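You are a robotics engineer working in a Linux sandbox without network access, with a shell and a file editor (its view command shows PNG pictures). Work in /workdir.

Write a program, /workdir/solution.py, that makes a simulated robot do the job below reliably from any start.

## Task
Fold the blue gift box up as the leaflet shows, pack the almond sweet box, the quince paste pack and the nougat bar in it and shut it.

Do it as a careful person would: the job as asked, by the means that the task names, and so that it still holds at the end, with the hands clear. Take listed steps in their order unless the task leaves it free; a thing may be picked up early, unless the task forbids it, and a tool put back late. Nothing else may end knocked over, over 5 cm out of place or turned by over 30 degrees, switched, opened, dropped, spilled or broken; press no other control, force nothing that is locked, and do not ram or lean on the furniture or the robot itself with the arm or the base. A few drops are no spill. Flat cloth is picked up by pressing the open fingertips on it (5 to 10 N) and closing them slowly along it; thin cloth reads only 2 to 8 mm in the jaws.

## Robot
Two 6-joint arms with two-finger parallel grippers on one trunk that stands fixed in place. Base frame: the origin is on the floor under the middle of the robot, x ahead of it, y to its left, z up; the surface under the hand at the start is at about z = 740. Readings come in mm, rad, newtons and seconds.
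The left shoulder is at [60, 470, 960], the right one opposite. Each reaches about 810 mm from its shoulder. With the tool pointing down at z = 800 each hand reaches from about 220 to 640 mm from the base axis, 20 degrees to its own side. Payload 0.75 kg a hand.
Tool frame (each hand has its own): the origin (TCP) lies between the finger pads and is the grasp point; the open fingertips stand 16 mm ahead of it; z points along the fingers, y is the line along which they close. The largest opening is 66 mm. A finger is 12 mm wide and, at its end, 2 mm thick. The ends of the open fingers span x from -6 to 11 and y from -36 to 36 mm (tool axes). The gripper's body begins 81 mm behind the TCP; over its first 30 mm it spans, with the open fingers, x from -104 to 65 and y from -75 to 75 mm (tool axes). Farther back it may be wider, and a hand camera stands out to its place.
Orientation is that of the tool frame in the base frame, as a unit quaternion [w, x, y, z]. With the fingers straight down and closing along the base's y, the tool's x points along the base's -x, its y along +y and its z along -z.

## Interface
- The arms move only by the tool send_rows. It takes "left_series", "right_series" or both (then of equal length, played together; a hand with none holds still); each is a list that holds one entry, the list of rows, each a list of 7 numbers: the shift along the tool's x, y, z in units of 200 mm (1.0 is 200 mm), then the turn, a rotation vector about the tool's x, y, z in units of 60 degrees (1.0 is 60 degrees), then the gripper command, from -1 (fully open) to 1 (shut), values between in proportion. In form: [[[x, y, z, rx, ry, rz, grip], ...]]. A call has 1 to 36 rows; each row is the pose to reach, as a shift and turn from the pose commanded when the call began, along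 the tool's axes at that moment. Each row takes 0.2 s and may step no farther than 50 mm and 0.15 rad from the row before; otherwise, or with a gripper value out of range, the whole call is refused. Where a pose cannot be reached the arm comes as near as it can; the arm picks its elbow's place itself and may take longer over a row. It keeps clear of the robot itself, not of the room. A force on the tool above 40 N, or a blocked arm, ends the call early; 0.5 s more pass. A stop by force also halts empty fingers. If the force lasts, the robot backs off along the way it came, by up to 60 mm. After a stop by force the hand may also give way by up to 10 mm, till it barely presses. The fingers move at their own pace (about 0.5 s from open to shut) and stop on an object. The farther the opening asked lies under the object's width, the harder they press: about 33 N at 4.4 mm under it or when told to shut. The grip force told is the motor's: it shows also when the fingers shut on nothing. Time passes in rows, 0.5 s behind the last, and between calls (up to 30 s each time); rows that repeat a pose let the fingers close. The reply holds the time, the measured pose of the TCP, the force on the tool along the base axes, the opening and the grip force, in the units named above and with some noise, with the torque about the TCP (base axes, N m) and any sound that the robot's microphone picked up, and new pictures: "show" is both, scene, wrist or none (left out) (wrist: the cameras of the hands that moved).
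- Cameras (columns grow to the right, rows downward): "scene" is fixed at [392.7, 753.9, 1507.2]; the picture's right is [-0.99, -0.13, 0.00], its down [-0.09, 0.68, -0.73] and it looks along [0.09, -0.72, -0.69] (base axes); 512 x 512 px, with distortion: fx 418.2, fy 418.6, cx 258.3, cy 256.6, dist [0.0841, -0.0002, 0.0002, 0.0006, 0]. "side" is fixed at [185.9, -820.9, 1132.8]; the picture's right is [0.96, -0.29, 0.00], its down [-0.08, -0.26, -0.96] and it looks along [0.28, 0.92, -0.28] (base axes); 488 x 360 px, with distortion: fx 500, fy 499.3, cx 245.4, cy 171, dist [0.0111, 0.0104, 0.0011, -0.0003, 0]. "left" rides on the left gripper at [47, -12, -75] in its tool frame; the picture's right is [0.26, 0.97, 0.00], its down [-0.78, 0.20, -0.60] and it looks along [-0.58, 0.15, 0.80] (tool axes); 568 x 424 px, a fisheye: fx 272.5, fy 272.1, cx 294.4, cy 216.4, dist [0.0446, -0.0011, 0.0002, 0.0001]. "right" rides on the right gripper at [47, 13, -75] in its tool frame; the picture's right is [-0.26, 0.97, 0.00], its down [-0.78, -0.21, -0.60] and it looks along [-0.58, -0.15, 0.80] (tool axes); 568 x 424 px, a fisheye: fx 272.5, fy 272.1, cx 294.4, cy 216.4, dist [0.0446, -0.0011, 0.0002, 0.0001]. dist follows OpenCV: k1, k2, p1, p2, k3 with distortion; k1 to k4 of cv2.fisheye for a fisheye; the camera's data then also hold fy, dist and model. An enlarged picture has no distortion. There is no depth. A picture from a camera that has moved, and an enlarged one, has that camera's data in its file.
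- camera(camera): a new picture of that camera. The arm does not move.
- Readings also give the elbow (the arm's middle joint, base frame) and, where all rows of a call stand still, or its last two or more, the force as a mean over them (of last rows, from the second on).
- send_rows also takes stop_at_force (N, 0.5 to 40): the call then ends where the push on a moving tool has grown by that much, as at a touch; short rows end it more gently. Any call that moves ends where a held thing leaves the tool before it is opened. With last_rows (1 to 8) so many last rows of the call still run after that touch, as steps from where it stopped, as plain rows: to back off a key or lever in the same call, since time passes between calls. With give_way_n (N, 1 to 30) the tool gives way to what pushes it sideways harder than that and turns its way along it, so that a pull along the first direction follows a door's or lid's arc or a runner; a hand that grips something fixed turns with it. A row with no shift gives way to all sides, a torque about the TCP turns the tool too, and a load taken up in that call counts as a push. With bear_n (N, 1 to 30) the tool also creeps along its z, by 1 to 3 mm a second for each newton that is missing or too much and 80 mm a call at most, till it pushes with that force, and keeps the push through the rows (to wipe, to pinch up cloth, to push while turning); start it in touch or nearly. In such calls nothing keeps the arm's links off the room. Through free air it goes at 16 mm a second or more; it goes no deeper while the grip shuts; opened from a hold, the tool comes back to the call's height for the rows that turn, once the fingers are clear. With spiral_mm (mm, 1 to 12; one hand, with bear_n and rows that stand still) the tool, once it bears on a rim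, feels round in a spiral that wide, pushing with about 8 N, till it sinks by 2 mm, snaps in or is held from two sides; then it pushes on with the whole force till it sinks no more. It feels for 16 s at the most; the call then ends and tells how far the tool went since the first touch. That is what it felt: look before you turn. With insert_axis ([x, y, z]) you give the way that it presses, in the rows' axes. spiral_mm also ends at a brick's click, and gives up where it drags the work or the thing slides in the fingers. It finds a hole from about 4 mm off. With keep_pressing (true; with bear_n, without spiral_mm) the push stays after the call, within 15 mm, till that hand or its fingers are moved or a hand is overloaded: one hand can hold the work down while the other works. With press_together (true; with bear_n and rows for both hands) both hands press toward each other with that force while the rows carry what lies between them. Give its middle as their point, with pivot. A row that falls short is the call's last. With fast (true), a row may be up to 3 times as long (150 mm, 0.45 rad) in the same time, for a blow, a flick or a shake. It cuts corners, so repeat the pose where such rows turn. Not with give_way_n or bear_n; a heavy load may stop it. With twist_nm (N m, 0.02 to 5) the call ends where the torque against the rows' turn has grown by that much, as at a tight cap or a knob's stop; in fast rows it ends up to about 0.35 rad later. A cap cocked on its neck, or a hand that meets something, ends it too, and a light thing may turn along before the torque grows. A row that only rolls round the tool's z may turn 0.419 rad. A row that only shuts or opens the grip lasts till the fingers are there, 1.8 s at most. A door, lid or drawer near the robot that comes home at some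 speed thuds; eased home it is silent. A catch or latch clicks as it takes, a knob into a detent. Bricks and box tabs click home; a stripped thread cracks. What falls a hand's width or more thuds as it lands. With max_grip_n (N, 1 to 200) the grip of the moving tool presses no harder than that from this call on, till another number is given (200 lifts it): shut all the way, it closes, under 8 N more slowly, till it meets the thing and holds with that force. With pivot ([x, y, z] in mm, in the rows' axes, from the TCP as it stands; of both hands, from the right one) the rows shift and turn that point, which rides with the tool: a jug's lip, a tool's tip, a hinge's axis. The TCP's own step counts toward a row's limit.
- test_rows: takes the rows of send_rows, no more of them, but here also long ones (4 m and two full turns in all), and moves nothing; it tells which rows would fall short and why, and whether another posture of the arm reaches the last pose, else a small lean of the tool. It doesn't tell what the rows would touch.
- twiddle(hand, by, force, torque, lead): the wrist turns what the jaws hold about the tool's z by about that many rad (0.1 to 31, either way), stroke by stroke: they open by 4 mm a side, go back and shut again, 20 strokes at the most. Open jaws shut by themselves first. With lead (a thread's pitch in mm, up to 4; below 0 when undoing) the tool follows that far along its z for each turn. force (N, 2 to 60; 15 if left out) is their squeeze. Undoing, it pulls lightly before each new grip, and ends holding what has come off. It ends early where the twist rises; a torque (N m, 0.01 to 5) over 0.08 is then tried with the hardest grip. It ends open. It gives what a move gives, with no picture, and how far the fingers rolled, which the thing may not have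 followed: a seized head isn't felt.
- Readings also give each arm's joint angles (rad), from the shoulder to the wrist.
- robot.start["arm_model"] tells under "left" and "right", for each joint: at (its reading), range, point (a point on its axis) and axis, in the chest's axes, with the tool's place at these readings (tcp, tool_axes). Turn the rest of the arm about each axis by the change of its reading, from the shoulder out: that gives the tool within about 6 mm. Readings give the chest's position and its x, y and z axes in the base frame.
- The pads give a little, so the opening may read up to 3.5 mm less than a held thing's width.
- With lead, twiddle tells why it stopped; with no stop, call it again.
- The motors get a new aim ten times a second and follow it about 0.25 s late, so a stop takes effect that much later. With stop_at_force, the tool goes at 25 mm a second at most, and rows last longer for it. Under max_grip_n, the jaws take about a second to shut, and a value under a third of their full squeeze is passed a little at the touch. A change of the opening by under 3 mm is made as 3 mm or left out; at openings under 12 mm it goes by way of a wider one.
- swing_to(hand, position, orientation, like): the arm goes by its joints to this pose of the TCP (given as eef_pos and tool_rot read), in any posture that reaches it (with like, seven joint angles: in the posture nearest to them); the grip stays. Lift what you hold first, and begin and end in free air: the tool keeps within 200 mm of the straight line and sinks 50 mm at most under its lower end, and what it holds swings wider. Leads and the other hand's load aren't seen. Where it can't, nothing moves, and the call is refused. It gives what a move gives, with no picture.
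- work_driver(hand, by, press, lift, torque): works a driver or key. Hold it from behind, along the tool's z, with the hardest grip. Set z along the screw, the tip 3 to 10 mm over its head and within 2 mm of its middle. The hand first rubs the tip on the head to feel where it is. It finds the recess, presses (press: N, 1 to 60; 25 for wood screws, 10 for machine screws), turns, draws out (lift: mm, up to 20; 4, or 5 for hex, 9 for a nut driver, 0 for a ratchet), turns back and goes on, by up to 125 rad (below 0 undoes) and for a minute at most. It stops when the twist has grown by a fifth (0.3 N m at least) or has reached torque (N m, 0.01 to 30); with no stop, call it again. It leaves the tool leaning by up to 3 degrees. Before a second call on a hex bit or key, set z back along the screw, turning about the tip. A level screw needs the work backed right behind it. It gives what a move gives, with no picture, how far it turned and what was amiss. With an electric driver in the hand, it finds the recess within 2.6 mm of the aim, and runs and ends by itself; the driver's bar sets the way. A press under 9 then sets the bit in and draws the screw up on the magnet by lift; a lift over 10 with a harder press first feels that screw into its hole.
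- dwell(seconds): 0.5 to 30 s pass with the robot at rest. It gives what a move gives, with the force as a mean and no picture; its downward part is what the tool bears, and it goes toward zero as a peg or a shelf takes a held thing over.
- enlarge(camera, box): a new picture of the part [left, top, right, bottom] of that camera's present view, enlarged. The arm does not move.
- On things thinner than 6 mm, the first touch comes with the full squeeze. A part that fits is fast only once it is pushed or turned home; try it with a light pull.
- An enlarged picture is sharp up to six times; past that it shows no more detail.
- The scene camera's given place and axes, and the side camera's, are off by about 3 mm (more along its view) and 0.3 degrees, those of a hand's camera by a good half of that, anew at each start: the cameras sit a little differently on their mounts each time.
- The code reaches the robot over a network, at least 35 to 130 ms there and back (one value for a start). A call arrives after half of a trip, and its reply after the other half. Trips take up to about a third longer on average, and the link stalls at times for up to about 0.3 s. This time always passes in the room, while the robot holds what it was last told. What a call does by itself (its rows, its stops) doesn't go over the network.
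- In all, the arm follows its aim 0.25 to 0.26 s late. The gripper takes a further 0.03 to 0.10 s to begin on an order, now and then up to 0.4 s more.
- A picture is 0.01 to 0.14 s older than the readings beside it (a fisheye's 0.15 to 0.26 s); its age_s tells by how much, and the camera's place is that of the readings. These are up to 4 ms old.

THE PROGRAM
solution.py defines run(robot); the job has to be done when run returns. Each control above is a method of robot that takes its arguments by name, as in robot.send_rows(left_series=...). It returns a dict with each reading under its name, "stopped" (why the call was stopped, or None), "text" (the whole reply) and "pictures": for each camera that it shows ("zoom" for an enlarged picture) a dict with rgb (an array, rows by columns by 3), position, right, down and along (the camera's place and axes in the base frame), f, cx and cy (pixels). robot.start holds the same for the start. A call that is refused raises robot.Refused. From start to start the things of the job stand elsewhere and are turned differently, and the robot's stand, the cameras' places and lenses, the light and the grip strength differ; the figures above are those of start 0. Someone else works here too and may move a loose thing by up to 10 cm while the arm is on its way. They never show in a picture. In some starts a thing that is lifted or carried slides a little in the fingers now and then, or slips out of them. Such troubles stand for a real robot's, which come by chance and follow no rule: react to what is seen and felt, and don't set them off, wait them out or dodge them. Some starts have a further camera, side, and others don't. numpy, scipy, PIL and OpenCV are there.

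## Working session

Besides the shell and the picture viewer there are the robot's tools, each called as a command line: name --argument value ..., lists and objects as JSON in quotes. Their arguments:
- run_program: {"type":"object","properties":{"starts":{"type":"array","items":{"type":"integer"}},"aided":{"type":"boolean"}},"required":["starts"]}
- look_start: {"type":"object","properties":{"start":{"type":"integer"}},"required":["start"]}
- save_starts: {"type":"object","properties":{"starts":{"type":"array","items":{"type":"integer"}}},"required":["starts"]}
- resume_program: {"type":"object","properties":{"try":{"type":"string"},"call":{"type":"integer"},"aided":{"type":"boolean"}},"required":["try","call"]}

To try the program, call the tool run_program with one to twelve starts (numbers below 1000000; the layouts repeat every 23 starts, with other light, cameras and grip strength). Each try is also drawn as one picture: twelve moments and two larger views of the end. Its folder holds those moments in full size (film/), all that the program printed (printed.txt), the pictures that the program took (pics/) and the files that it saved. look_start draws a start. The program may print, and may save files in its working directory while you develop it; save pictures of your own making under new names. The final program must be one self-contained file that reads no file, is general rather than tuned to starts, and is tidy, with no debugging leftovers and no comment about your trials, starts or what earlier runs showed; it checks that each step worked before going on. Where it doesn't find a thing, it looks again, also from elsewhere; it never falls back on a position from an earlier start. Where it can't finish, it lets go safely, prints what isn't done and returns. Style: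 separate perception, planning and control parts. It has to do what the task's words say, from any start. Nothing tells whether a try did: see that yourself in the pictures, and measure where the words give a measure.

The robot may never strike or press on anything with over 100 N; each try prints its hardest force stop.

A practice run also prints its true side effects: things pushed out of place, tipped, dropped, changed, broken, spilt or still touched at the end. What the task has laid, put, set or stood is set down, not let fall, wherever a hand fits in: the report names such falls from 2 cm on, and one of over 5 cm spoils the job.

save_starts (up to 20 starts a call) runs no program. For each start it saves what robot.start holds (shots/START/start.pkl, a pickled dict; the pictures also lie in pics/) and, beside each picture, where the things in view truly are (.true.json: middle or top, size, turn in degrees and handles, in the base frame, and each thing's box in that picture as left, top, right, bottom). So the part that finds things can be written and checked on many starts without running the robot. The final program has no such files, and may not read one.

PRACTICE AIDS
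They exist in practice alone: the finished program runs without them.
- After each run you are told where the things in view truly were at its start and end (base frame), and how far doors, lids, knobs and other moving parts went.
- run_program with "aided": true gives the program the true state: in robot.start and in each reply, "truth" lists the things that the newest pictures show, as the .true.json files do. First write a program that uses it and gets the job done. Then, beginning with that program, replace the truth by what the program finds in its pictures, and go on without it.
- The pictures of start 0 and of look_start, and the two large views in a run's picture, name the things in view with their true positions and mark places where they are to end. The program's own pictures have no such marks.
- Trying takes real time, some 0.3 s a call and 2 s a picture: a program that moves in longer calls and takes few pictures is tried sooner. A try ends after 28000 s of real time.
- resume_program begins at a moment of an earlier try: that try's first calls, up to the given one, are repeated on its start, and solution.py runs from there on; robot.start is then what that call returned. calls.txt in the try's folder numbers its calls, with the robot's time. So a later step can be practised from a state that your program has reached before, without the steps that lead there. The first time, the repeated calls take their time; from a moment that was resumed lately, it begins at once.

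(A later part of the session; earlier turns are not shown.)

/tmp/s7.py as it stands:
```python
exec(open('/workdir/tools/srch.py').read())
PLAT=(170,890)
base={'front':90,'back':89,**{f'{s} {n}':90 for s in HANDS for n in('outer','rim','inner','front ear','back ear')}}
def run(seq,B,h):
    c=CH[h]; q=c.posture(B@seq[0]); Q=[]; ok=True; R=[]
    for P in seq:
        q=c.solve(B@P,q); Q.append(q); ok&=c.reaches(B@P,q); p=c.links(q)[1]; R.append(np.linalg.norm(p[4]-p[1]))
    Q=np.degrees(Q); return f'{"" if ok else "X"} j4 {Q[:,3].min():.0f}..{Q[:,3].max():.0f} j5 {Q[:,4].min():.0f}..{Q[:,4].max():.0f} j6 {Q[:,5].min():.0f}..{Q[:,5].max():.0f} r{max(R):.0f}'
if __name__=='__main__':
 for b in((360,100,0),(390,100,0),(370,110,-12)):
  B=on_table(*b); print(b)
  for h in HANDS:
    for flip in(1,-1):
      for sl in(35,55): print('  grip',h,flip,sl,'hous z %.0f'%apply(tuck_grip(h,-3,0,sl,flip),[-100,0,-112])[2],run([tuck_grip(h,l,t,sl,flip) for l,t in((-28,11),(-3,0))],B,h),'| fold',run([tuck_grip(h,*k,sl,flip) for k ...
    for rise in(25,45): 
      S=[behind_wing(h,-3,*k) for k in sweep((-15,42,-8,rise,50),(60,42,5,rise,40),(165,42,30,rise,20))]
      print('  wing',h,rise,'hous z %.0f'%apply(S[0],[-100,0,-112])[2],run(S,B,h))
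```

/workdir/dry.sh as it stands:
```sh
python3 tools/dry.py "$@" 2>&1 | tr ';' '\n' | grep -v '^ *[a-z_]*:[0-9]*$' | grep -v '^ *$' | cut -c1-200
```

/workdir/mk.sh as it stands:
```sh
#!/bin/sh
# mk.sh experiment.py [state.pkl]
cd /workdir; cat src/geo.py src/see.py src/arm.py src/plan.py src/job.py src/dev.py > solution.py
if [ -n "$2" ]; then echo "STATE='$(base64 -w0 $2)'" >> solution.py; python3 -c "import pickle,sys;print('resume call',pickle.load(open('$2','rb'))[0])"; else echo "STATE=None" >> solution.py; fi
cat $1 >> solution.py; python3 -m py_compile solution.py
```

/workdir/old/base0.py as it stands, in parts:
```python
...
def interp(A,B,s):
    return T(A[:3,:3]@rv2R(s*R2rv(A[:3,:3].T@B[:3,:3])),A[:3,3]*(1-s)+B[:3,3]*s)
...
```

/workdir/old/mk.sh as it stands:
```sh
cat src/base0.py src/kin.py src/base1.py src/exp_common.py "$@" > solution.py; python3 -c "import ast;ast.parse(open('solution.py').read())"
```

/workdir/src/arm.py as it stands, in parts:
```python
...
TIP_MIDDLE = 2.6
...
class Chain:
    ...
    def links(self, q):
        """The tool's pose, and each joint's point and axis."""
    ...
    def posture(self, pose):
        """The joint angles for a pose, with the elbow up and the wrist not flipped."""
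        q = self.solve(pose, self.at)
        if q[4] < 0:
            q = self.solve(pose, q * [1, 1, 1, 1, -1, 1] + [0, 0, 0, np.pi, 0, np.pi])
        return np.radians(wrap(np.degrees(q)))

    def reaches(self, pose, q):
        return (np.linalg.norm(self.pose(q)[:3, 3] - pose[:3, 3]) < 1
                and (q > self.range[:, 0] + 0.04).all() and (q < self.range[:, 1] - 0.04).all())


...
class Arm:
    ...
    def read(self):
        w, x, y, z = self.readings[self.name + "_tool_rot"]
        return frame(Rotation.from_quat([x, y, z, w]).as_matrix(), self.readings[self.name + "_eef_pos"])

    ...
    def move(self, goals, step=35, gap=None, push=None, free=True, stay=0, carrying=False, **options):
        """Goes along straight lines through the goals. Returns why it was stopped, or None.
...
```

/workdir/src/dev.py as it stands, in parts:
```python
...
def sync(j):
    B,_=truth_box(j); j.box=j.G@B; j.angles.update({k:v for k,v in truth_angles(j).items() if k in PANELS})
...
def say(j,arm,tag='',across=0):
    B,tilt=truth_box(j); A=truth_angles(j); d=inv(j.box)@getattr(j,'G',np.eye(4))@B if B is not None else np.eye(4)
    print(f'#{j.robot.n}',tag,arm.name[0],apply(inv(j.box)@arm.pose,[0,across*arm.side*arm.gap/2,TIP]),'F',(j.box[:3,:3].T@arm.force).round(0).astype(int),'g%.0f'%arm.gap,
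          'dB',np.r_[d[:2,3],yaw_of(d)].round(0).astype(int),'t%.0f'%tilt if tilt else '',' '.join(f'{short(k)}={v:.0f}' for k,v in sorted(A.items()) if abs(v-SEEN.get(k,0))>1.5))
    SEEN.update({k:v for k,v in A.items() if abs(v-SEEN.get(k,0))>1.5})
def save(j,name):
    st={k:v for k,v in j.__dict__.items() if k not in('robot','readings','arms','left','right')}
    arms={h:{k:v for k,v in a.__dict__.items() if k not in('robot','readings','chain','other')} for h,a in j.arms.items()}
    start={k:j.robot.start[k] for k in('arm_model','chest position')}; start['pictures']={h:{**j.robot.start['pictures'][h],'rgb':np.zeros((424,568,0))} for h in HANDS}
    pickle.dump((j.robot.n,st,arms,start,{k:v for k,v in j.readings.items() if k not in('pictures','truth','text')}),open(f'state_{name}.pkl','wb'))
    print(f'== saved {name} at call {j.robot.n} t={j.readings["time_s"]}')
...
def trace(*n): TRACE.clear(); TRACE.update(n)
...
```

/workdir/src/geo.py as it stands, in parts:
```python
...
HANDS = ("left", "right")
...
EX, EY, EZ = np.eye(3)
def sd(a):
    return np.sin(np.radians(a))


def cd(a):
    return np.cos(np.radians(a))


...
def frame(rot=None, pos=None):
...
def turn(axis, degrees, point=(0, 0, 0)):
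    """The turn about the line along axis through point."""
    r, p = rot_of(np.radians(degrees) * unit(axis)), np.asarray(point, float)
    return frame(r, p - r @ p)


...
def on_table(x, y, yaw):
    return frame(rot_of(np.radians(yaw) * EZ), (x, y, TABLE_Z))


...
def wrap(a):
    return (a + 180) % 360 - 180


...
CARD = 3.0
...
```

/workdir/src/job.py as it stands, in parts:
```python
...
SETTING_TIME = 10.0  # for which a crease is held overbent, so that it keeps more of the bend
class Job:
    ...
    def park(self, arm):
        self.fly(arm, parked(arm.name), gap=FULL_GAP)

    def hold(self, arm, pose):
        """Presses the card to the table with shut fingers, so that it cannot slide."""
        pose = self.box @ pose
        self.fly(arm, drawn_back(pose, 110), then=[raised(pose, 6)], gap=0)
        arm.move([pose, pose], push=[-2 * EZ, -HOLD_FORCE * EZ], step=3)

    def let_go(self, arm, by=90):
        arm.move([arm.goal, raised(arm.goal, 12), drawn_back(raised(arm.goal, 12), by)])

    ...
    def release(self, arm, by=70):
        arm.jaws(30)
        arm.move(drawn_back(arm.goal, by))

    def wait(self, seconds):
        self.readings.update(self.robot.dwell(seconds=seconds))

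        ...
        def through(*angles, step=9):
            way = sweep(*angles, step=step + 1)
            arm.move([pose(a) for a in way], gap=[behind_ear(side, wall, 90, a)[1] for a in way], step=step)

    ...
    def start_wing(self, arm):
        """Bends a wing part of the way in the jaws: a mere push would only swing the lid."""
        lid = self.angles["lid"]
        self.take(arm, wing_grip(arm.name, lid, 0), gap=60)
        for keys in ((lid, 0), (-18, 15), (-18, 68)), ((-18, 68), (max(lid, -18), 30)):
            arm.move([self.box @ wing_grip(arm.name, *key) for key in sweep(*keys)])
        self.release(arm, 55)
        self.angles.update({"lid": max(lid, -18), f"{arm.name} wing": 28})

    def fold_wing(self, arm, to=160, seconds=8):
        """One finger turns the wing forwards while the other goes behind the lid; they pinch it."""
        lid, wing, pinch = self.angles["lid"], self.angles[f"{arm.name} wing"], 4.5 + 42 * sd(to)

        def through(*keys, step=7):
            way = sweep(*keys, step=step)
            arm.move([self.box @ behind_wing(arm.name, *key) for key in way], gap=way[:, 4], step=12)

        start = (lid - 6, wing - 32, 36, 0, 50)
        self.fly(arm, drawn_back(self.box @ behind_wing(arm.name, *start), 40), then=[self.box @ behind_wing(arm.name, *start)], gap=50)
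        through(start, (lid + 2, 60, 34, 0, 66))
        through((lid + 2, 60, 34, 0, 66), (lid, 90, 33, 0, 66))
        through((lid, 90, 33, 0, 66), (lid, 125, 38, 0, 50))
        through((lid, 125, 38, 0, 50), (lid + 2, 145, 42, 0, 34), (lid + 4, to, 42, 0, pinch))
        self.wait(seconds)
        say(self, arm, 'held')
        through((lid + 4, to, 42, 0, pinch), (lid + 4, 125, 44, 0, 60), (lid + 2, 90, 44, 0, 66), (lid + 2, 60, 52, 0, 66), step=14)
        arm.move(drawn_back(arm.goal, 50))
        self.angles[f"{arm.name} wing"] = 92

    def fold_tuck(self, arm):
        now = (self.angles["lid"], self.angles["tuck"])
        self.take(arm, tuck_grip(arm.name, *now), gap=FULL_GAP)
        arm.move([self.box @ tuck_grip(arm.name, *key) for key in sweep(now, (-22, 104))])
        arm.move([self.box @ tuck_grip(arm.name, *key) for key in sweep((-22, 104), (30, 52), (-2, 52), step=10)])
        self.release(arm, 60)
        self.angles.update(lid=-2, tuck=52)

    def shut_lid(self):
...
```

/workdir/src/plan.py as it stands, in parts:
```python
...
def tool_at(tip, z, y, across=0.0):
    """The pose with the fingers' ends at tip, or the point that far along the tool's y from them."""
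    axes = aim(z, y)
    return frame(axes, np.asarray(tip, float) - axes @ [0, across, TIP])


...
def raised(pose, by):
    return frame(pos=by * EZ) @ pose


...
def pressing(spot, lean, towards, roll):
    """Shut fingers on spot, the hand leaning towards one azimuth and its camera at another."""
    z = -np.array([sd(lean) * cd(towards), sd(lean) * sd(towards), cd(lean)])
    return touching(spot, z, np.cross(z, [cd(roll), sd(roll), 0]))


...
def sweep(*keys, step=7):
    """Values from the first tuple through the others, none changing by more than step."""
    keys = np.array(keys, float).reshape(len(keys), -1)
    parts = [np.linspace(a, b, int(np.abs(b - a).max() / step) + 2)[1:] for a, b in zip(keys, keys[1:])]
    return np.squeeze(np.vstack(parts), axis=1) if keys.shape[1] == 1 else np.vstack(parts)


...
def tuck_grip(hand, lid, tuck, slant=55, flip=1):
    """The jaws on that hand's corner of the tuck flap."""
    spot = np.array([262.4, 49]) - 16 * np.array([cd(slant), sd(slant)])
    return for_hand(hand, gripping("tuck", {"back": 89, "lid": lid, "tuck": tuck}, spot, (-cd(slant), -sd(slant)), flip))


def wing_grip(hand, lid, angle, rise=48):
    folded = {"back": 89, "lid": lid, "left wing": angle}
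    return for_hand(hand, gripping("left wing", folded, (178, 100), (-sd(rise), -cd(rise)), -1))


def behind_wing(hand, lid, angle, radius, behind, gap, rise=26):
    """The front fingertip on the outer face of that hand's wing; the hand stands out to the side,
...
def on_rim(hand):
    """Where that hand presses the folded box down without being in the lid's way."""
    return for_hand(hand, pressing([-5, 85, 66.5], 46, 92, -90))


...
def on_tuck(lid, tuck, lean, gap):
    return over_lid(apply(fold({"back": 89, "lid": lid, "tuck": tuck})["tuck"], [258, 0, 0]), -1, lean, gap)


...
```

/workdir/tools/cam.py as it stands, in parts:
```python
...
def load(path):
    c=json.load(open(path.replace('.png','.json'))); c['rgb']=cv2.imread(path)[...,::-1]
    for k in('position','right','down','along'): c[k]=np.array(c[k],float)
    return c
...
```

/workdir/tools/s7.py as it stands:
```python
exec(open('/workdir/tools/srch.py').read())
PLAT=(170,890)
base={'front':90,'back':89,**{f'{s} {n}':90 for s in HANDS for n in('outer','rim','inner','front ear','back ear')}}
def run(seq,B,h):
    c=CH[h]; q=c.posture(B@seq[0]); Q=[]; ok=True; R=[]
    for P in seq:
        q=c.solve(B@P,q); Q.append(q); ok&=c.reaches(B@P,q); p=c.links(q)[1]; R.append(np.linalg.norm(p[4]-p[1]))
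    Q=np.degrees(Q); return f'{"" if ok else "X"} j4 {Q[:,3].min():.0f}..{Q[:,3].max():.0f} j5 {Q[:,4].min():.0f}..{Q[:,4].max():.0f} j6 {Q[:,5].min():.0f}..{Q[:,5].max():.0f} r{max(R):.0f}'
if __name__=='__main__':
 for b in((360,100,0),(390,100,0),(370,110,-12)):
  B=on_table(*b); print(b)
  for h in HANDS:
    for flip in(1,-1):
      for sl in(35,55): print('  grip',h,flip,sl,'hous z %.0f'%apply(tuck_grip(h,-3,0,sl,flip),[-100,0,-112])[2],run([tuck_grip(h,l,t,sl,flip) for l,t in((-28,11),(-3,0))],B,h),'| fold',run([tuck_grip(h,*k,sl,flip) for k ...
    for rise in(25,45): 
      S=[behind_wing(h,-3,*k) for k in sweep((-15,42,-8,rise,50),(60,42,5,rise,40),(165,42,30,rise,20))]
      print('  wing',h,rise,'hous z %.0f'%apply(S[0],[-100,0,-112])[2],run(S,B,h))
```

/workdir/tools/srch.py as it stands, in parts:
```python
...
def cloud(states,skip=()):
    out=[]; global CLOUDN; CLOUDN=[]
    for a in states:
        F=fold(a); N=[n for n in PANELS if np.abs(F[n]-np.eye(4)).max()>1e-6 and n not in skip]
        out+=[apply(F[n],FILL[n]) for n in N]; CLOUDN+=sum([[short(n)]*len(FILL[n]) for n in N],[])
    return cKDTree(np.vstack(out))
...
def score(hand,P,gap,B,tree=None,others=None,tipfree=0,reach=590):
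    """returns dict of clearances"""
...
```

View /workdir/runs/057_start0/film.png

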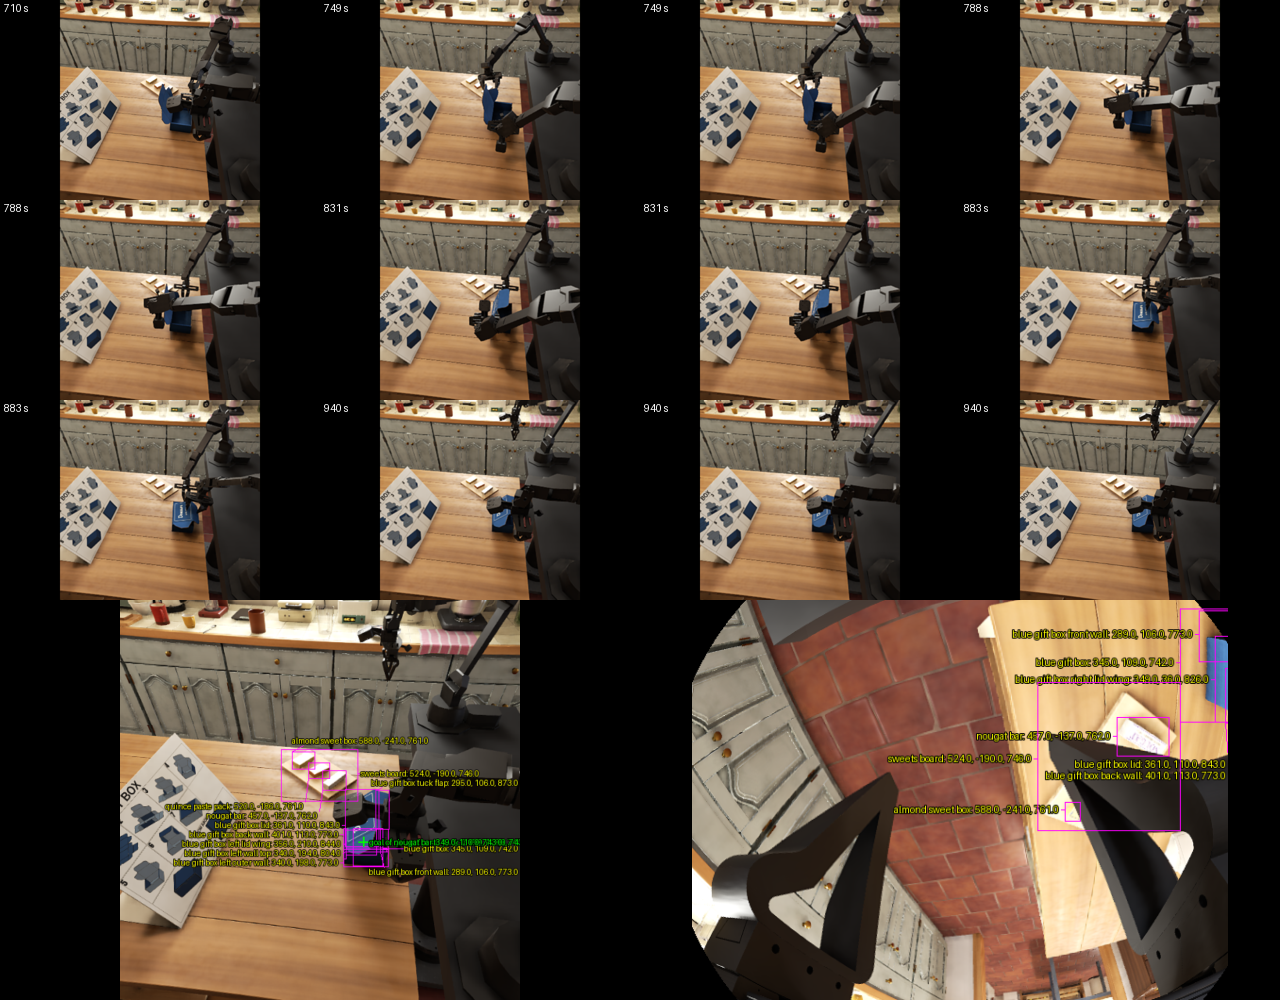

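```bash
cd /workdir; python3 - <<'E'
s=open('src/job.py').read()
a=s.index("        for keys in ((lid, 0), (-18, 15), (-18, 68))"); b=s.index("    def fold_wing")
s=s[:a]+"""        arm.move([self.box @ wing_grip(arm.name, *key) for key in sweep((lid, 0), (-20, 15), (-20, 112))])
        self.wait(SETTING_TIME / 2)
        arm.move([self.box @ wing_grip(arm.name, *key) for key in sweep((-20, 112), (-22, 62))])
        self.release(arm, 55)
        self.angles.update({"lid": -22, f"{arm.name} wing": 62})

"""+s[b:]
s=s.replace("""        start = (lid - 6, wing - 32, 36, 0, 50)""","""        start = (lid - 3, wing - 28, 36, 0, 60)""")
s=s.replace("""        through(start, (lid + 2, 60, 34, 0, 66))
        through((lid + 2, 60, 34, 0, 66), (lid, 90, 33, 0, 66))
""","""        through(start, (lid, 60, 35, 0, 66), (lid, 90, 34, 0, 66))
""").replace("through((lid, 90, 33, 0, 66),","through((lid, 90, 34, 0, 66),")
open('src/job.py','w').write(s)
s=open('src/plan.py').read()
s=s.replace("pressing([-5, 85, 66.5], 46, 92, -90)","pressing([-2, 87, 66.5], 48, 92, 180)")
open('src/plan.py','w').write(s)
E
cat > x/e32.py <<'E'
def experiment(j):
    L,R=j.left,j.right
    j.hold(L,on_rim('left')); say(j,L,'hold'); trace('through','start_wing')
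    j.start_wing(R); j.fold_wing(R,168,10); say(j,R,'wing'); trace()
    j.let_go(L); sync(j); j.hold(R,on_rim('right')); say(j,R,'hold'); trace('through','start_wing','fold_tuck')
    j.start_wing(L); j.fold_tuck(L); say(j,L,'tuck'); sync(j); save(j,'tuck')
    j.fold_wing(L,168,10); say(j,L,'wing'); say(j,R,'hold'); sync(j); save(j,'wings')
    trace('shut_lid'); j.shut_lid(); trace(); say(j,R,'hold'); j.let_go(R); j.wait(10); say(j,L,'end'); j.park(R); j.park(L); j.wait(30); say(j,L,'end')
E
sh mk.sh x/e32.py runs/055_start0/state_moved.pkl; BOARD=-20 sh dry.sh
```

```text
resume call 277
hold
    DRY ['start_wing:4', 'experiment:3'] right UNREACH q[ 60  70  20 -20 100  70] 0 | right UNREACH q[ 60  70  10 -20 100  80] 0
 held
 wing
 hold
 tuck
 == saved tuck at call 319 t=95.30000000000064
 held
 wing
 hold
 == saved wings at call 327 t=114.20000000000086
    DRY ['shut_lid:9', 'experiment:7'] left rail/tuck 6
    DRY ['shut_lid:9', 'experiment:7'] left rail/tuck 0
    DRY ['shut_lid:9', 'experiment:7'] left rail/tuck 9
    DRY ['shut_lid:12', 'experiment:7'] left hous/other cam 24
 hold
 end
 end
time 144.40000000000026
```

```bash
cd /workdir; cat > /tmp/s8.py <<'E'
exec(open('/workdir/tools/s7.py').read().split("if __name__")[0])
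for b in((348,108,-3),(330,108,-10),(330,110,-20),(370,110,-20)):
  B=on_table(*b); print(b)
  for h in HANDS:
    for l1,a,rise in((-20,100,48),(-30,100,48),(-20,112,48),(-10,105,48),(-20,100,60)):
      print('  ',h,l1,a,rise,run([wing_grip(h,l,w,rise) for l,w in sweep((-25,0),(l1,15),(l1,a))],B,h))
    print('  ',h,'pinch',run([behind_wing(h,-22,w,36,0,60) for w in sweep(30,168)],B,h),'rim',run([on_rim(h)],B,h))
  print('   tuck',run([tuck_grip('left',*k) for k in sweep((-22,11),(-22,104),(30,52))],B,'left'),'shut',run([on_tuck(*k) for k in sweep((-12,48,-5,44),(25,62,-8,44),(58,112,25,42),(72,104,32,42))],B,'left'))
E
python3 /tmp/s8.py
```

```text
(348, 108, -3)
   left -20 100 48  j4 -25..49 j5 30..71 j6 -86..68 r457
   left -30 100 48  j4 -14..48 j5 44..74 j6 -83..56 r468
   left -20 112 48  j4 -27..49 j5 30..71 j6 -86..79 r459
   left -10 105 48  j4 -40..55 j5 16..68 j6 -91..90 r446
   left -20 100 60  j4 -11..36 j5 48..75 j6 -75..55 r483
   left pinch  j4 70..74 j5 72..76 j6 -109..-104 r461 rim  j4 82..82 j5 45..45 j6 -51..-51 r318
   right -20 100 48  j4 -21..51 j5 37..94 j6 -59..72 r605
   right -30 100 48 X j4 -12..52 j5 49..103 j6 -57..67 r606
   right -20 112 48 X j4 -21..51 j5 37..95 j6 -59..85 r600
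   right -10 105 48  j4 -31..50 j5 25..90 j6 -61..84 r599
   right -20 100 60 X j4 -10..37 j5 57..103 j6 -45..69 r606
   right pinch  j4 82..86 j5 52..55 j6 -96..-85 r535 rim  j4 88..88 j5 25..25 j6 -24..-24 r429
   tuck  j4 64..162 j5 40..75 j6 -80..76 r450 shut  j4 -47..17 j5 42..77 j6 -56..10 r531
(330, 108, -10)
   left -20 100 48  j4 -24..47 j5 31..75 j6 -87..63 r472
   left -30 100 48  j4 -13..46 j5 46..79 j6 -84..50 r483
   left -20 112 48  j4 -27..47 j5 31..75 j6 -87..75 r472
   left -10 105 48  j4 -40..53 j5 16..72 j6 -94..86 r460
   left -20 100 60  j4 -10..34 j5 49..79 j6 -78..49 r494
   left pinch  j4 66..70 j5 76..81 j6 -108..-103 r475 rim  j4 75..75 j5 49..49 j6 -50..-50 r331
   right -20 100 48  j4 -21..56 j5 29..92 j6 -60..83 r597
   right -30 100 48 X j4 -12..57 j5 40..94 j6 -59..78 r596
   right -20 112 48 X j4 -23..56 j5 29..113 j6 -60..89 r606
   right -10 105 48  j4 -33..55 j5 20..94 j6 -61..92 r598
   right -20 100 60  j4 -10..40 j5 49..101 j6 -44..78 r605
   right pinch  j4 94..99 j5 44..48 j6 -106..-96 r489 rim  j4 110..110 j5 17..17 j6 -37..-37 r403
   tuck  j4 62..150 j5 44..76 j6 -78..75 r462 shut  j4 -49..17 j5 37..78 j6 -61..8 r529
(330, 110, -20)
   left -20 100 48  j4 -22..43 j5 34..85 j6 -87..51 r515
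   left -30 100 48  j4 -12..42 j5 50..88 j6 -84..40 r526
   left -20 112 48  j4 -27..43 j5 35..85 j6 -87..65 r515
   left -10 105 48  j4 -40..49 j5 19..81 j6 -95..75 r503
   left -20 100 60  j4 -10..31 j5 52..88 j6 -80..39 r532
   left pinch  j4 61..65 j5 85..90 j6 -103..-99 r518 rim  j4 63..63 j5 56..56 j6 -46..-46 r373
   right -20 100 48  j4 -21..63 j5 22..97 j6 -59..93 r600
   right -30 100 48 X j4 -12..64 j5 30..107 j6 -59..87 r606
   right -20 112 48 X j4 -21..63 j5 22..107 j6 -59..103 r606
   right -10 105 48 X j4 -35..61 j5 15..106 j6 -59..99 r606
   right -20 100 60  j4 -9..42 j5 41..97 j6 -39..90 r600
   right pinch  j4 112..119 j5 36..41 j6 -119..-109 r447 rim  j4 156..156 j5 10..10 j6 -71..-71 r394
   tuck  j4 58..130 j5 52..76 j6 -72..76 r500 shut  j4 -53..17 j5 29..83 j6 -69..2 r542
(370, 110, -20)
   left -20 100 48  j4 -20..41 j5 38..91 j6 -84..45 r552
   left -30 100 48  j4 -12..42 j5 54..95 j6 -80..35 r563
   left -20 112 48  j4 -26..41 j5 38..91 j6 -84..60 r552
   left -10 105 48  j4 -37..46 j5 21..87 j6 -93..69 r540
   left -20 100 60  j4 -9..31 j5 56..96 j6 -78..35 r569
   left pinch  j4 61..64 j5 89..94 j6 -97..-92 r555 rim  j4 59..59 j5 60..60 j6 -42..-42 r410
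   right -20 100 48 X j4 -21..58 j5 26..93 j6 -56..91 r599
   right -30 100 48 X j4 -11..60 j5 35..101 j6 -56..86 r606
   right -20 112 48 X j4 -22..58 j5 26..112 j6 -56..96 r606
   right -10 105 48 X j4 -33..57 j5 18..98 j6 -56..100 r605
   right -20 100 60 X j4 -9..40 j5 46..99 j6 -38..87 r606
   right pinch  j4 103..111 j5 37..42 j6 -112..-100 r477 rim  j4 128..128 j5 10..10 j6 -47..-47 r414
   tuck  j4 56..125 j5 53..81 j6 -67..80 r537 shut  j4 -50..16 j5 27..89 j6 -71..-6 r571
```

```bash
cd /workdir; sed -i 's/(-20, 15), (-20, 112))/(-18, 15), (-16, 96))/; s/sweep((-20, 112), (-22, 62))/sweep((-16, 96), (-22, 52))/; s/{"lid": -22, f"{arm.name} wing": 62}/{"lid": -22, f"{arm.name} wing": 52}/' src/job.py; sed -i 's/def wing_grip(hand, lid, angle, rise=48)/def wing_grip(hand, lid, angle, rise=46)/' src/plan.py; sh mk.sh x/e32.py runs/055_start0/state_moved.pkl; BOARD=-20 sh dry.sh | grep DRY
```

```text
resume call 277
    DRY ['shut_lid:9', 'experiment:7'] left rail/tuck 6
    DRY ['shut_lid:9', 'experiment:7'] left rail/tuck 0
    DRY ['shut_lid:9', 'experiment:7'] left rail/tuck 9
    DRY ['shut_lid:12', 'experiment:7'] left hous/other cam 24
```

resume_program --try "055_start0" --call 277 --aided true

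```text
start 0: the program ran to its end; ended at 964 s after 69 calls; force stops 7, the hardest at 52 N; side effects: none; picture: runs/058_start0/film.png
truly, at the start (base frame, mm): blue gift box middle [377.0, 130.0, 741.0], turned -90.0 degrees; almond sweet box middle [588.0, -241.0, 761.0], turned -126.0 degrees; blue gift box inside top [381.0, 130.0, 743.0], turned -90.0 degrees; quince paste pack middle [520.0, -186.0, 761.0], turned -135.0 degrees; nougat bar middle [457.0, -137.0, 762.0], turned -125.0 degrees; blue gift box front wall middle [289.0, 129.0, 741.0], turned to 0.0 degrees (shut 90.0, open 0.0); blue gift box left front ear middle [289.0, 239.0, 741.0], turned to -0.0 degrees (shut 90.0, open 0.0); blue gift box left outer wall middle [376.0, 250.0, 741.0], turned to -0.0 degrees (shut 90.0, open 0.0); blue gift box right front ear middle [291.0, 19.0, 741.0], turned to -0.0 degrees (shut 90.0, open 0.0); blue gift box back wall middle [465.0, 131.0, 741.0], turned to -0.0 degrees (shut 90.0, open 0.0); blue gift box right outer wall middle [378.0, 10.0, 741.0], turned to -0.0 degrees (shut 90.0, open 0.0); blue gift box left wall top middle [375.0, 285.0, 741.0], turned to 0.0 degrees (shut 90.0, open 0.0); blue gift box left back ear middle [462.0, 241.0, 741.0], turned to 0.0 degrees (shut 90.0, open 0.0); blue gift box right wall top middle [378.0, -25.0, 741.0], turned to 0.0 degrees (shut 90.0, open 0.0); blue gift box right back ear middle [464.0, 21.0, 741.0], turned to 0.0 degrees (shut 90.0, open 0.0); blue gift box left inner wall middle [375.0, 319.0, 741.0], turned to 0.0 degrees (shut 90.0, open 0.0)
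truly, at the end (base frame, mm): blue gift box middle [382.0, 142.0, 791.0], turned -146.0 degrees; almond sweet box middle [588.0, -241.0, 761.0], turned -126.0 degrees; blue gift box inside top [384.0, 139.0, 788.0], turned -146.0 degrees; quince paste pack middle [520.0, -186.0, 761.0], turned -135.0 degrees; nougat bar middle [458.0, -137.0, 762.0], turned -126.0 degrees; blue gift box front wall middle [383.0, 140.0, 855.0], turned to 90.4 degrees (shut 90.0, open 0.0); blue gift box left inner wall middle [465.0, 164.0, 806.0], turned to 87.9 degrees (shut 90.0, open 0.0); blue gift box left outer wall middle [471.0, 168.0, 806.0], turned to 89.6 degrees (shut 90.0, open 0.0); blue gift box left wall top middle [484.0, 143.0, 820.0], turned to 91.4 degrees (shut 90.0, open 0.0); blue gift box left back ear middle [476.0, 155.0, 777.0], turned to 89.5 degrees (shut 90.0, open 0.0); blue gift box right inner wall middle [330.0, 73.0, 806.0], turned to 87.0 degrees (shut 90.0, open 0.0); blue gift box right outer wall middle [324.0, 69.0, 806.0], turned to 89.6 degrees (shut 90.0, open 0.0); blue gift box right wall top middle [342.0, 48.0, 820.0], turned to 92.4 degrees (shut 90.0, open 0.0); sweets board middle [524.0, -190.0, 746.0], turned -129.0 degrees; blue gift box back wall middle [412.0, 97.0, 755.0], turned to 90.0 degrees (shut 90.0, open 0.0); blue gift box right back ear middle [334.0, 60.0, 777.0], turned to 89.5 degrees (shut 90.0, open 0.0)
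truly, parts that move: blue gift box front wall turns from 90 (shut) to 0 (open) degrees: 0 at the start, 0 to 90.4 on the way, 90.4 at the end; blue gift box left front ear turns from 90 (shut) to 0 (open) degrees: -0 at the start, -0 to 90.8 on the way, 89.5 at the end; blue gift box left outer wall turns from 90 (shut) to 0 (open) degrees: -0 at the start, -0 to 90.4 on the way, 89.6 at the end; blue gift box right front ear turns from 90 (shut) to 0 (open) degrees: -0 at the start, -0 to 91 on the way, 89.5 at the end; blue gift box back wall turns from 90 (shut) to 0 (open) degrees: -0 at the start, -0 to 90.5 on the way, 90 at the end; blue gift box right outer wall turns from 90 (shut) to 0 (open) degrees: -0 at the start, -0 to 90.4 on the way, 89.6 at the end; blue gift box left wall top turns from 90 (shut) to 0 (open) degrees: 0 at the start, 0 to 94.9 on the way, 91.4 at the end; blue gift box left back ear turns from 90 (shut) to 0 (open) degrees: 0 at the start, 0 to 90 on the way, 89.5 at the end
84.7  59.6] F [-2 -3 24] g0 dB [-3 10  0] t27 
#303 start_wing:4 l [ 56.6  77.3 129.9] F [-2  3  0] g0 dB [-48 -54   2] t90 LR=92 lid=-25
#305 start_wing:6 l [ 65.4  90.9 126.5] F [-5  1  0] g0 dB [-48 -54   2] t90 LI=87
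#311 fold_tuck:3 l [ 79.8  37.4 171.2] F [1 0 2] g0 dB [-48 -54   2] t90 
#312 fold_tuck:4 l [ 47.6  38.1 186.7] F [-3  0  0] g0 dB [-49 -54  13] t90 
#314 tuck l [ 23.   84.9 208.2] F [ 5  1 -2] g30 dB [-49 -54   2] t90 
== saved tuck at call 314 t=834.5
#317 through:2 l [ 85.3  78.6 126.7] F [ 1  1 -2] g66 dB [0 0 0] t90 
#318 through:2 l [ 81.7  56.2 128.9] F [-1  1 -1] g50 dB [0 0 0] t90 
#319 through:2 l [ 79.9  36.  129.5] F [ 0  0 -2] g13 dB [ 0  0 11] t90 
#320 held l [ 80.7  35.4 130.8] F [-1  1  0] g13 dB [ 0  0 11] t90 
#321 through:2 l [ 75.4 103.9 132.7] F [-3  1  0] g64 dB [0 0 0] t90 
#322 wing l [ 85.7 148.9 152.5] F [-1  0 -4] g64 dB [0 0 0] t90 
#322 hold r [ 40.9 -53.2  11.5] F [0 1 3] g0 dB [0 0 0] t90 
== saved wings at call 322 t=863.3
#324 shut_lid:9 l [ 38.2  -0.3 186.5] F [ 5 -4  0] g44 dB [ 0  0 33] t90 
#325 shut_lid:9 l [ 27.    1.  183.9] F [ 7  0 12] g44 dB [-3  0 35] t89 
   stop 326 row 7 (left hand): the force on the tool passed its limit at 43 
#327 shut_lid:9 l [ 25.9  -1.1 181.5] F [-2  1  0] g47 dB [-3 -1 34] t90 
   stop 328 row 6 (left hand): the force on the tool passed its limit at 50 
#329 shut_lid:9 l [ 25.9  -2.6 182.9] F [-2  2  0] g44 dB [-3 -3 34] t90 
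   stop 330 row 6 (left hand): the force on the tool passed its limit at 50 
#331 shut_lid:9 l [ 28.3  -5.4 186.5] F [-1  0  0] g44 dB [ 1 -8 30] t88 
   stop 332 row 7 (left hand): the force on the tool passed its limit at 48 
#333 shut_lid:9 l [ 31.9 -11.5 189.6] F [0 1 0] g40 dB [  5 -12  14] t90 
   stop 334 row 6 (left hand): the force on the tool passed its limit at 52 
#335 shut_lid:9 l [ 33.2 -13.2 191.7] F [-2  3  0] g39 dB [ 10 -17  10] t90 
   stop 336 row 8 (left hand): the force on the tool passed its limit at 42 
#337 shut_lid:12 l [ 34.  -14.5 193. ] F [-1  1  0] g44 dB [ 12 -21   8] t90 
   stop 338 row 7 (left hand): the force on the tool passed its limit at 45 
#339 shut_lid:12 l [ 36.  -15.8 196.3] F [0 0 0] g55 dB [ 12 -21   8] t90 
#341 shut_lid:14 l [ 35.6 -17.5 243.7] F [ 0  0 -3] g60 dB [ 11 -21   6] t90 
#341 hold r [ 38.2 -50.4  26.5] F [0 0 2] g0 dB [ 11 -21   6] t90 
#343 end l [ 36.2 -18.9 248.3] F [ 1 -1 -2] g60 dB [ 84  -6 -56] t62 lid=-30 RW=99
#346 end l [  3.7 248.8 284.2] F [ 1  0 -1] g66 dB [ 84  -6 -56] t62
```

```bash
cd /workdir; head -14 runs/058_start0/printed.txt | cut -c1-170
```

```text
#279 hold l [ 1.9 85.3 66. ] F [-4  1 25] g0 dB [0 0 0]  front=90 LBE=90 LFE=90 LI=86 LO=90 LR=95 RFE=90 RI=86 RO=90 RR=93
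#285 start_wing:4 r [ 54.5 -75.5 128. ] F [ -6 -13   0] g2 dB [1 0 0]  lid=-17 RBE=90 RW=96 tuck=11
#287 start_wing:6 r [ 65.5 -91.  126.3] F [ 6  8 -3] g2 dB [1 0 0]  back=90 lid=-24 RW=52
#291 through:2 r [ 88.2 -81.8 128.3] F [-7 -7  2] g65 dB [1 0 0]  lid=-25 RW=89
#292 through:2 r [ 77.6 -55.6 130.1] F [-6 -8  2] g50 dB [1 0 0]  lid=-33 RW=120
#293 through:2 r [ 82.1 -38.2 130.8] F [-5 -8  3] g12 dB [1 0 0]  lid=-24 RW=168
#294 held r [ 82. -37. 131.] F [-3 -6  2] g12 dB [1 0 0]  
#295 through:2 r [  67.2 -100.2  134.5] F [ 6  6 -4] g64 dB [1 0 0]  lid=-27 RW=101
#296 wing r [  78.9 -148.7  153.1] F [ 5  4 -2] g64 dB [1 0 0]  
#299 hold r [ -2.5 -84.7  59.6] F [-2 -3 24] g0 dB [-3 10  0] t27 
#303 start_wing:4 l [ 56.6  77.3 129.9] F [-2  3  0] g0 dB [-48 -54   2] t90 LR=92 lid=-25
#305 start_wing:6 l [ 65.4  90.9 126.5] F [-5  1  0] g0 dB [-48 -54   2] t90 LI=87
#311 fold_tuck:3 l [ 79.8  37.4 171.2] F [1 0 2] g0 dB [-48 -54   2] t90 
#312 fold_tuck:4 l [ 47.6  38.1 186.7] F [-3  0  0] g0 dB [-49 -54  13] t90 
```

```bash
cd /workdir
python3 - <<'E'
import json,glob
for f in sorted(glob.glob('shots/0/**/*scene*.true.json',recursive=True))[:1]:
    d=json.load(open(f)); 
    for t in (d if isinstance(d,list) else d.get('things',d)):
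        if 'gift box' not in t['name'] or 'inside' in t['name']: print(t)
E
cat tools/lib.py | head -50
```

```text
{'name': 'almond sweet box', 'centre': [588.0, -241.0, 761.0], 'size': [80.0, 45.0, 18.0], 'yaw': -126.0, 'tilt': 0, 'foot_top_z': [752.0, 770.0], 'box': [220, 194, 249, 216]}
{'name': 'blue gift box inside', 'top': [381.0, 130.0, 743.0], 'size': [132.0, 86.0], 'yaw': -90.0}
{'name': 'quince paste pack', 'centre': [520.0, -186.0, 761.0], 'size': [70.0, 40.0, 18.0], 'yaw': -135.0, 'tilt': 0, 'foot_top_z': [752.0, 770.0], 'box': [241, 208, 268, 228]}
{'name': 'nougat bar', 'centre': [457.0, -137.0, 762.0], 'size': [95.0, 30.0, 20.0], 'yaw': -125.0, 'tilt': 0, 'foot_top_z': [752.0, 772.0], 'box': [259, 218, 289, 243]}
"""exec the parts into one namespace + clearance model (dev only)"""
import os,pickle
for _f in ('geo','see','arm','plan'):
    if os.path.exists(f'/workdir/src/{_f}.py'): exec(compile(open(f'/workdir/src/{_f}.py').read(),_f,'exec'))
np.set_printoptions(precision=1,suppress=True,linewidth=200)
ST=pickle.load(open('/workdir/shots/0/start.pkl','rb'))
CH={h:Chain(ST['arm_model'][h],np.array([0,0,960.])) for h in HANDS}
def _box(x,y,z,d=6):
    g=[np.linspace(a,b,max(2,int((b-a)/d)+1)) for a,b in(x,y,z)]; P=np.stack(np.meshgrid(*g),-1).reshape(-1,3)
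    return P[((P==P.min(0))|(P==P.max(0))).any(1)]
def _finger():
    P=[]
    for z in np.arange(16,-73,-3.):
        w=np.interp(z,[-72,-48,16],[27,27,6]); t=np.interp(z,[-72,-35,16],[25,24,1.8])
        c=np.interp(z,[-48,16],[0,2.6])
        for x in np.linspace(-w,w,max(3,int(w/2))): P+=[(x+c,0,z),(x+c,t,z)]
        for y in np.linspace(0,t,max(2,int(t/4))): P+=[(w+c,y,z),(c-w,y,z)]
    return np.array(P)
_F=_finger(); _a=np.linspace(0,6.28,20)
_W=np.array([(36*np.cos(a),36*np.sin(a),z) for a in _a for z in np.arange(-96,-240,-10)])
def parts(gap,hand):
    s=SIDE[hand]; cy=(-25,0) if s>0 else (0,25)
    return {'f+':_F+[0,gap/2,0],'f-':_F*[1,-1,1]-[0,gap/2,0],'rail':_box((-22,22),(-76,76),(-96,-72)),'cam':_box((35,58),cy,(-95,-72)),'hous':_box((-125,-70),(-22,22),(-135,-90)),'wrist':_W}
def poly_d(o,P):
    a=o; b=np.roll(o,-1,0); d=b-a; t=np.clip(((P[:,None]-a)*d).sum(-1)/np.maximum((d*d).sum(-1),1e-9),0,1)
    dist=np.linalg.norm(P[:,None]-a-t[...,None]*d,axis=-1).min(1)
    c=((a[:,1]>P[:,None,1])!=(b[:,1]>P[:,None,1]))&(P[:,None,0]<a[:,0]+(P[:,None,1]-a[:,1])*d[:,0]/np.where(d[:,1]==0,1e-9,d[:,1]))
    return np.where(c.sum(1)%2==1,0,dist)
def short(n): return ''.join(w[0] for w in n.split()).upper() if ' ' in n else n
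def clear(hand,P,gap,angles,B,other=None,lim=12):
    """P in box frame. other=(hand,P,gap)"""
    out=[]; F=fold(angles); W=B@P; q=CH[hand].posture(W); ok=CH[hand].reaches(W,q); pts=CH[hand].links(q)[1]
    G={k:apply(P,v) for k,v in parts(gap,hand).items()}
    G['fore']=apply(inv(B),np.array([pts[2]*s+pts[4]*(1-s) for s in np.linspace(0,1,15)]))
    for k,X in G.items():
        r=32 if k=='fore' else 0
        if X[:,2].min()-r<lim: out.append('%s/table %.0f'%(k,X[:,2].min()-r))
        Xw=apply(B,X); d=np.linalg.norm(np.stack([np.maximum(Xw[:,0]-PLAT[0],0),np.maximum(Xw[:,2]-PLAT[1],0)]),axis=0).min()-r
        if d<25: out.append('%s/plat %.0f'%(k,d))
        for n,(_,_,_,o) in PANELS.items():
            L=apply(inv(F[n]),X); near=(np.abs(L[:,2]-1.5)<lim+2+r)&(L[:,:2]>o.min(0)-lim-r).all(1)&(L[:,:2]<o.max(0)+lim+r).all(1)
            if near.any():
                L=L[near]; d=np.hypot(poly_d(o,L[:,:2]),L[:,2]-1.5).min()-1.5-r
                if d<lim and (np.abs(F[n]-np.eye(4)).max()>1e-6): out.append('%s/%s %.0f'%(k,short(n),d))
    if other:
        from scipy.spatial import cKDTree
        for k2,v in parts(other[2],other[0]).items():
            t=cKDTree(apply(other[1],v))
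            for k,X in G.items():
                d=t.query(X)[0].min()-(32 if k=='fore' else 0)
```

```bash
cd /workdir; cat >> src/plan.py <<'E'


def item_grip(size, flip=1):
    """The jaws on the long sides of an item, in its frame (under its middle, x along it)."""
    pose = tool_at([8, 0, size[2] - 11], [sd(23), 0, -cd(23)], flip * EY)
    return pose @ frame(pos=[-TIP_MIDDLE, 0, 0])


def in_box(size, v):
    """Where an item is released. Near a side wall it is tilted, so that the fingers clear the wall."""
    tilt = np.sign(v) * np.interp(abs(v) + size[1] / 2, [50, 66], [0, 13])
    return frame(pos=[2, v, CARD + 1.5]) @ turn(EX, tilt, [0, -np.sign(v) * size[1] / 2, 0])
E
cat > /tmp/s9.py <<'E'
exec(open('/workdir/tools/s7.py').read().split("if __name__")[0])
SZ={'a':((80,45,18),-43.5),'q':((70,40,18),46),'n':((95,30,20),2.5)}
ang={**base,'lid':-25,'tuck':11}
for b in((340,118,45),(340,105,60)):
  B=on_table(*b); print(b)
  for flip in(1,-1):
    for k,(s,v) in SZ.items():
      P=in_box(s,v)@item_grip(s,flip)
      print('  ',flip,k,run([raised(P,80),P],B,'right'),{a:int(x) for a,x in (score('right',P,s[1]+6,B,cloud([ang]),reach=606) or {}).items()})
import json,glob
PLAT=(170,890)
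for flip in(1,-1):
  out=[]
  for n in range(23):
    T={}
    for f in glob.glob(f'/workdir/shots/{n}/**/*.true.json',recursive=True):
        d=json.load(open(f))
        for t in (d if isinstance(d,list) else d['things']): T[t['name']]=t
    for name in('almond sweet box','quince paste pack','nougat bar'):
      if name not in T: continue
      t=T[name]; best_=[]
      for e in(0,180):
        I=frame(pos=[0,0,12])@on_table(*t['centre'][:2],t['yaw']+e); o=score('right',item_grip(t['size'],flip),66,I,reach=598)
        if o: o.pop('table'); best_.append((min(o.values()),min(o,key=o.get)))
      out.append((max(best_) if best_ else (-99,''),n,name[0]))
  print(flip,[(int(a[0]),a[1],n,k) for a,n,k in sorted(out)[:6]])
E
python3 /tmp/s9.py
```

```text
(340, 118, 45)
   1 a  j4 -23..-22 j5 59..68 j6 25..29 r590 {'table': 65, 'plat': 71, 'box:f-': 0, 'jl': 10, 'j5': 97}
   1 q  j4 3..4 j5 47..57 j6 23..23 r588 {'table': 65, 'plat': 51, 'box:f+': 0, 'jl': 11, 'j5': 74}
   1 n  j4 -11..-10 j5 53..63 j6 25..27 r590 {'table': 75, 'plat': 64, 'box:f-': 15, 'jl': 10, 'j5': 86}
   -1 a  j4 -24..-22 j5 57..66 j6 -154..-150 r585 {'table': 63, 'plat': 37, 'box:f+': 5, 'jl': 13, 'j5': 94}
   -1 q  j4 3..4 j5 46..55 j6 -157..-157 r583 {'table': 63, 'plat': 5, 'box:f-': 5, 'jl': 13, 'j5': 71}
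   -1 n  j4 -11..-10 j5 51..61 j6 -154..-152 r585 {'table': 67, 'plat': 19, 'box:f+': 10, 'jl': 13, 'j5': 82}
(340, 105, 60)
   1 a  j4 -19..-17 j5 48..57 j6 9..12 r573 {'table': 65, 'plat': 84, 'box:f-': 0, 'jl': 20, 'j5': 75}
   1 q  j4 13..14 j5 45..54 j6 -1..2 r572 {'table': 65, 'plat': 45, 'box:f+': 0, 'jl': 20, 'j5': 70}
   1 n  j4 -3..-2 j5 46..55 j6 6..6 r573 {'table': 75, 'plat': 62, 'box:f-': 15, 'jl': 21, 'j5': 71}
   -1 a  j4 -19..-17 j5 46..55 j6 -171..-167 r567 {'table': 63, 'plat': 71, 'box:f+': 5, 'jl': 16, 'j5': 72}
   -1 q X j4 13..15 j5 43..52 j6 -182..-179 r567 {}
   -1 n X j4 -3..-2 j5 44..54 j6 -174..-174 r568 {}
1 [(-99, '', 1, 'n'), (-99, '', 4, 'n'), (-11, 'j5', 2, 'n'), (8, 'jl', 16, 'n'), (16, 'jl', 15, 'a'), (19, 'jl', 5, 'n')]
-1 [(-99, '', 1, 'n'), (-99, '', 4, 'n'), (23, 'j5', 7, 'n'), (26, 'jl', 22, 'q'), (27, 'j5', 7, 'q'), (28, 'jl', 11, 'n')]
```

```bash
cd /workdir; cat > /tmp/s10.py <<'E'
exec(open('/workdir/tools/s7.py').read().split("if __name__")[0])
import json,glob
def things(n):
    T={}
    for f in glob.glob(f'/workdir/shots/{n}/**/*.true.json',recursive=True):
        d=json.load(open(f))
        for t in (d if isinstance(d,list) else d['things']): T[t['name']]=t
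    return T
if __name__=='__main__':
  c=CH['right']; print(np.degrees(c.range).round())
  for n in(1,4,2,16,15,5):
    T=things(n)
    for name in('almond sweet box','quince paste pack','nougat bar'):
      t=T[name]
      if n>4 and name[0]=='q': continue
      for e in(0,180):
        I=frame(pos=[0,0,12])@on_table(*t['centre'][:2],t['yaw']+e); P=I@item_grip(t['size']); q=c.posture(P); p=c.links(q)[1]
        print(n,name[0],t['centre'][:2],wrap(t['yaw']+e),np.degrees(q).round(),'r%.0f'%np.linalg.norm(p[4]-p[1]),c.reaches(P,q))
E
python3 /tmp/s10.py
```

```text
[[-175.  175.]
 [-104.   70.]
 [   2.  178.]
 [-175.  175.]
 [-105.  126.]
 [-175.  175.]]
1 a [403.0, -191.0] 134.0 [  30.   38.   94.   27.   57. -121.] r454 True
1 a [403.0, -191.0] -46.0 [ 49.  36.  98. -30.  52. 114.] r442 True
1 q [469.0, -134.0] 125.0 [  31.   50.   70.   26.   64. -106.] r529 True
1 q [469.0, -134.0] -55.0 [ 47.  52.  65. -24.  70. 112.] r540 True
1 n [529.0, -81.0] 135.0 [  33.   80.    9.   22.   96. -101.] r606 False
1 n [529.0, -81.0] -45.0 [ 47.  78.  12. -23.  90.  92.] r606 False
4 a [461.0, -297.0] 102.0 [  14.   35.  101.   32.   48. -111.] r428 True
4 a [461.0, -297.0] -78.0 [ 32.  38.  93. -25.  59. 125.] r457 True
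4 q [547.0, -283.0] 93.0 [ 13.  46.  79.  28.  55. -96.] r504 True
4 q [547.0, -283.0] -87.0 [ 28.  54.  61. -21.  76. 123.] r549 True
4 n [626.0, -270.0] 103.0 [ 12.  69.  31.  23.  81. -95.] r596 False
4 n [626.0, -270.0] -77.0 [ 26.  70.  28. -21.  88. 105.] r599 False
2 a [348.0, -175.0] 18.0 [ 51.  25. 121. -41.  19.  71.] r349 True
2 a [348.0, -175.0] -162.0 [  42.   42.   87.    9.   73. -161.] r479 True
2 q [371.0, -259.0] 9.0 [ 40.  21. 130. -51.  15.  78.] r311 True
2 q [371.0, -259.0] -171.0 [  30.   37.   97.    9.   68. -164.] r444 True
2 n [392.0, -336.0] 19.0 [ 23.  18. 135. -19.   4.  23.] r284 True
2 n [392.0, -336.0] -161.0 [  21.   35.  100.    1.   68. -178.] r432 False
16 a [386.0, -162.0] 7.0 [ 50.  30. 111. -36.  27.  73.] r392 True
16 a [386.0, -162.0] -173.0 [  38.   47.   77.   12.   77. -153.] r510 True
16 n [396.0, -328.0] 8.0 [ 27.  19. 133. -49.  10.  66.] r294 True
16 n [396.0, -328.0] -172.0 [  20.   35.   99.    5.   68. -171.] r436 True
15 a [354.0, -319.0] -175.0 [  23.   31.  109.    8.   63. -167.] r400 True
15 a [354.0, -319.0] 5.0 [ 33.  16. 140. -70.  11.  96.] r264 True
15 n [349.0, -152.0] -174.0 [  42.   43.   84.   14.   73. -151.] r487 True
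15 n [349.0, -152.0] 6.0 [ 55.  28. 114. -39.  28.  82.] r378 True
5 a [433.0, -162.0] -2.0 [ 46.  35. 100. -32.  33.  73.] r431 True
5 a [433.0, -162.0] 178.0 [  34.   52.   65.   14.   82. -148.] r541 True
5 n [418.0, -328.0] -1.0 [ 27.  21. 128. -46.  15.  71.] r318 True
5 n [418.0, -328.0] 179.0 [  18.   38.   94.    8.   70. -165.] r454 True
```

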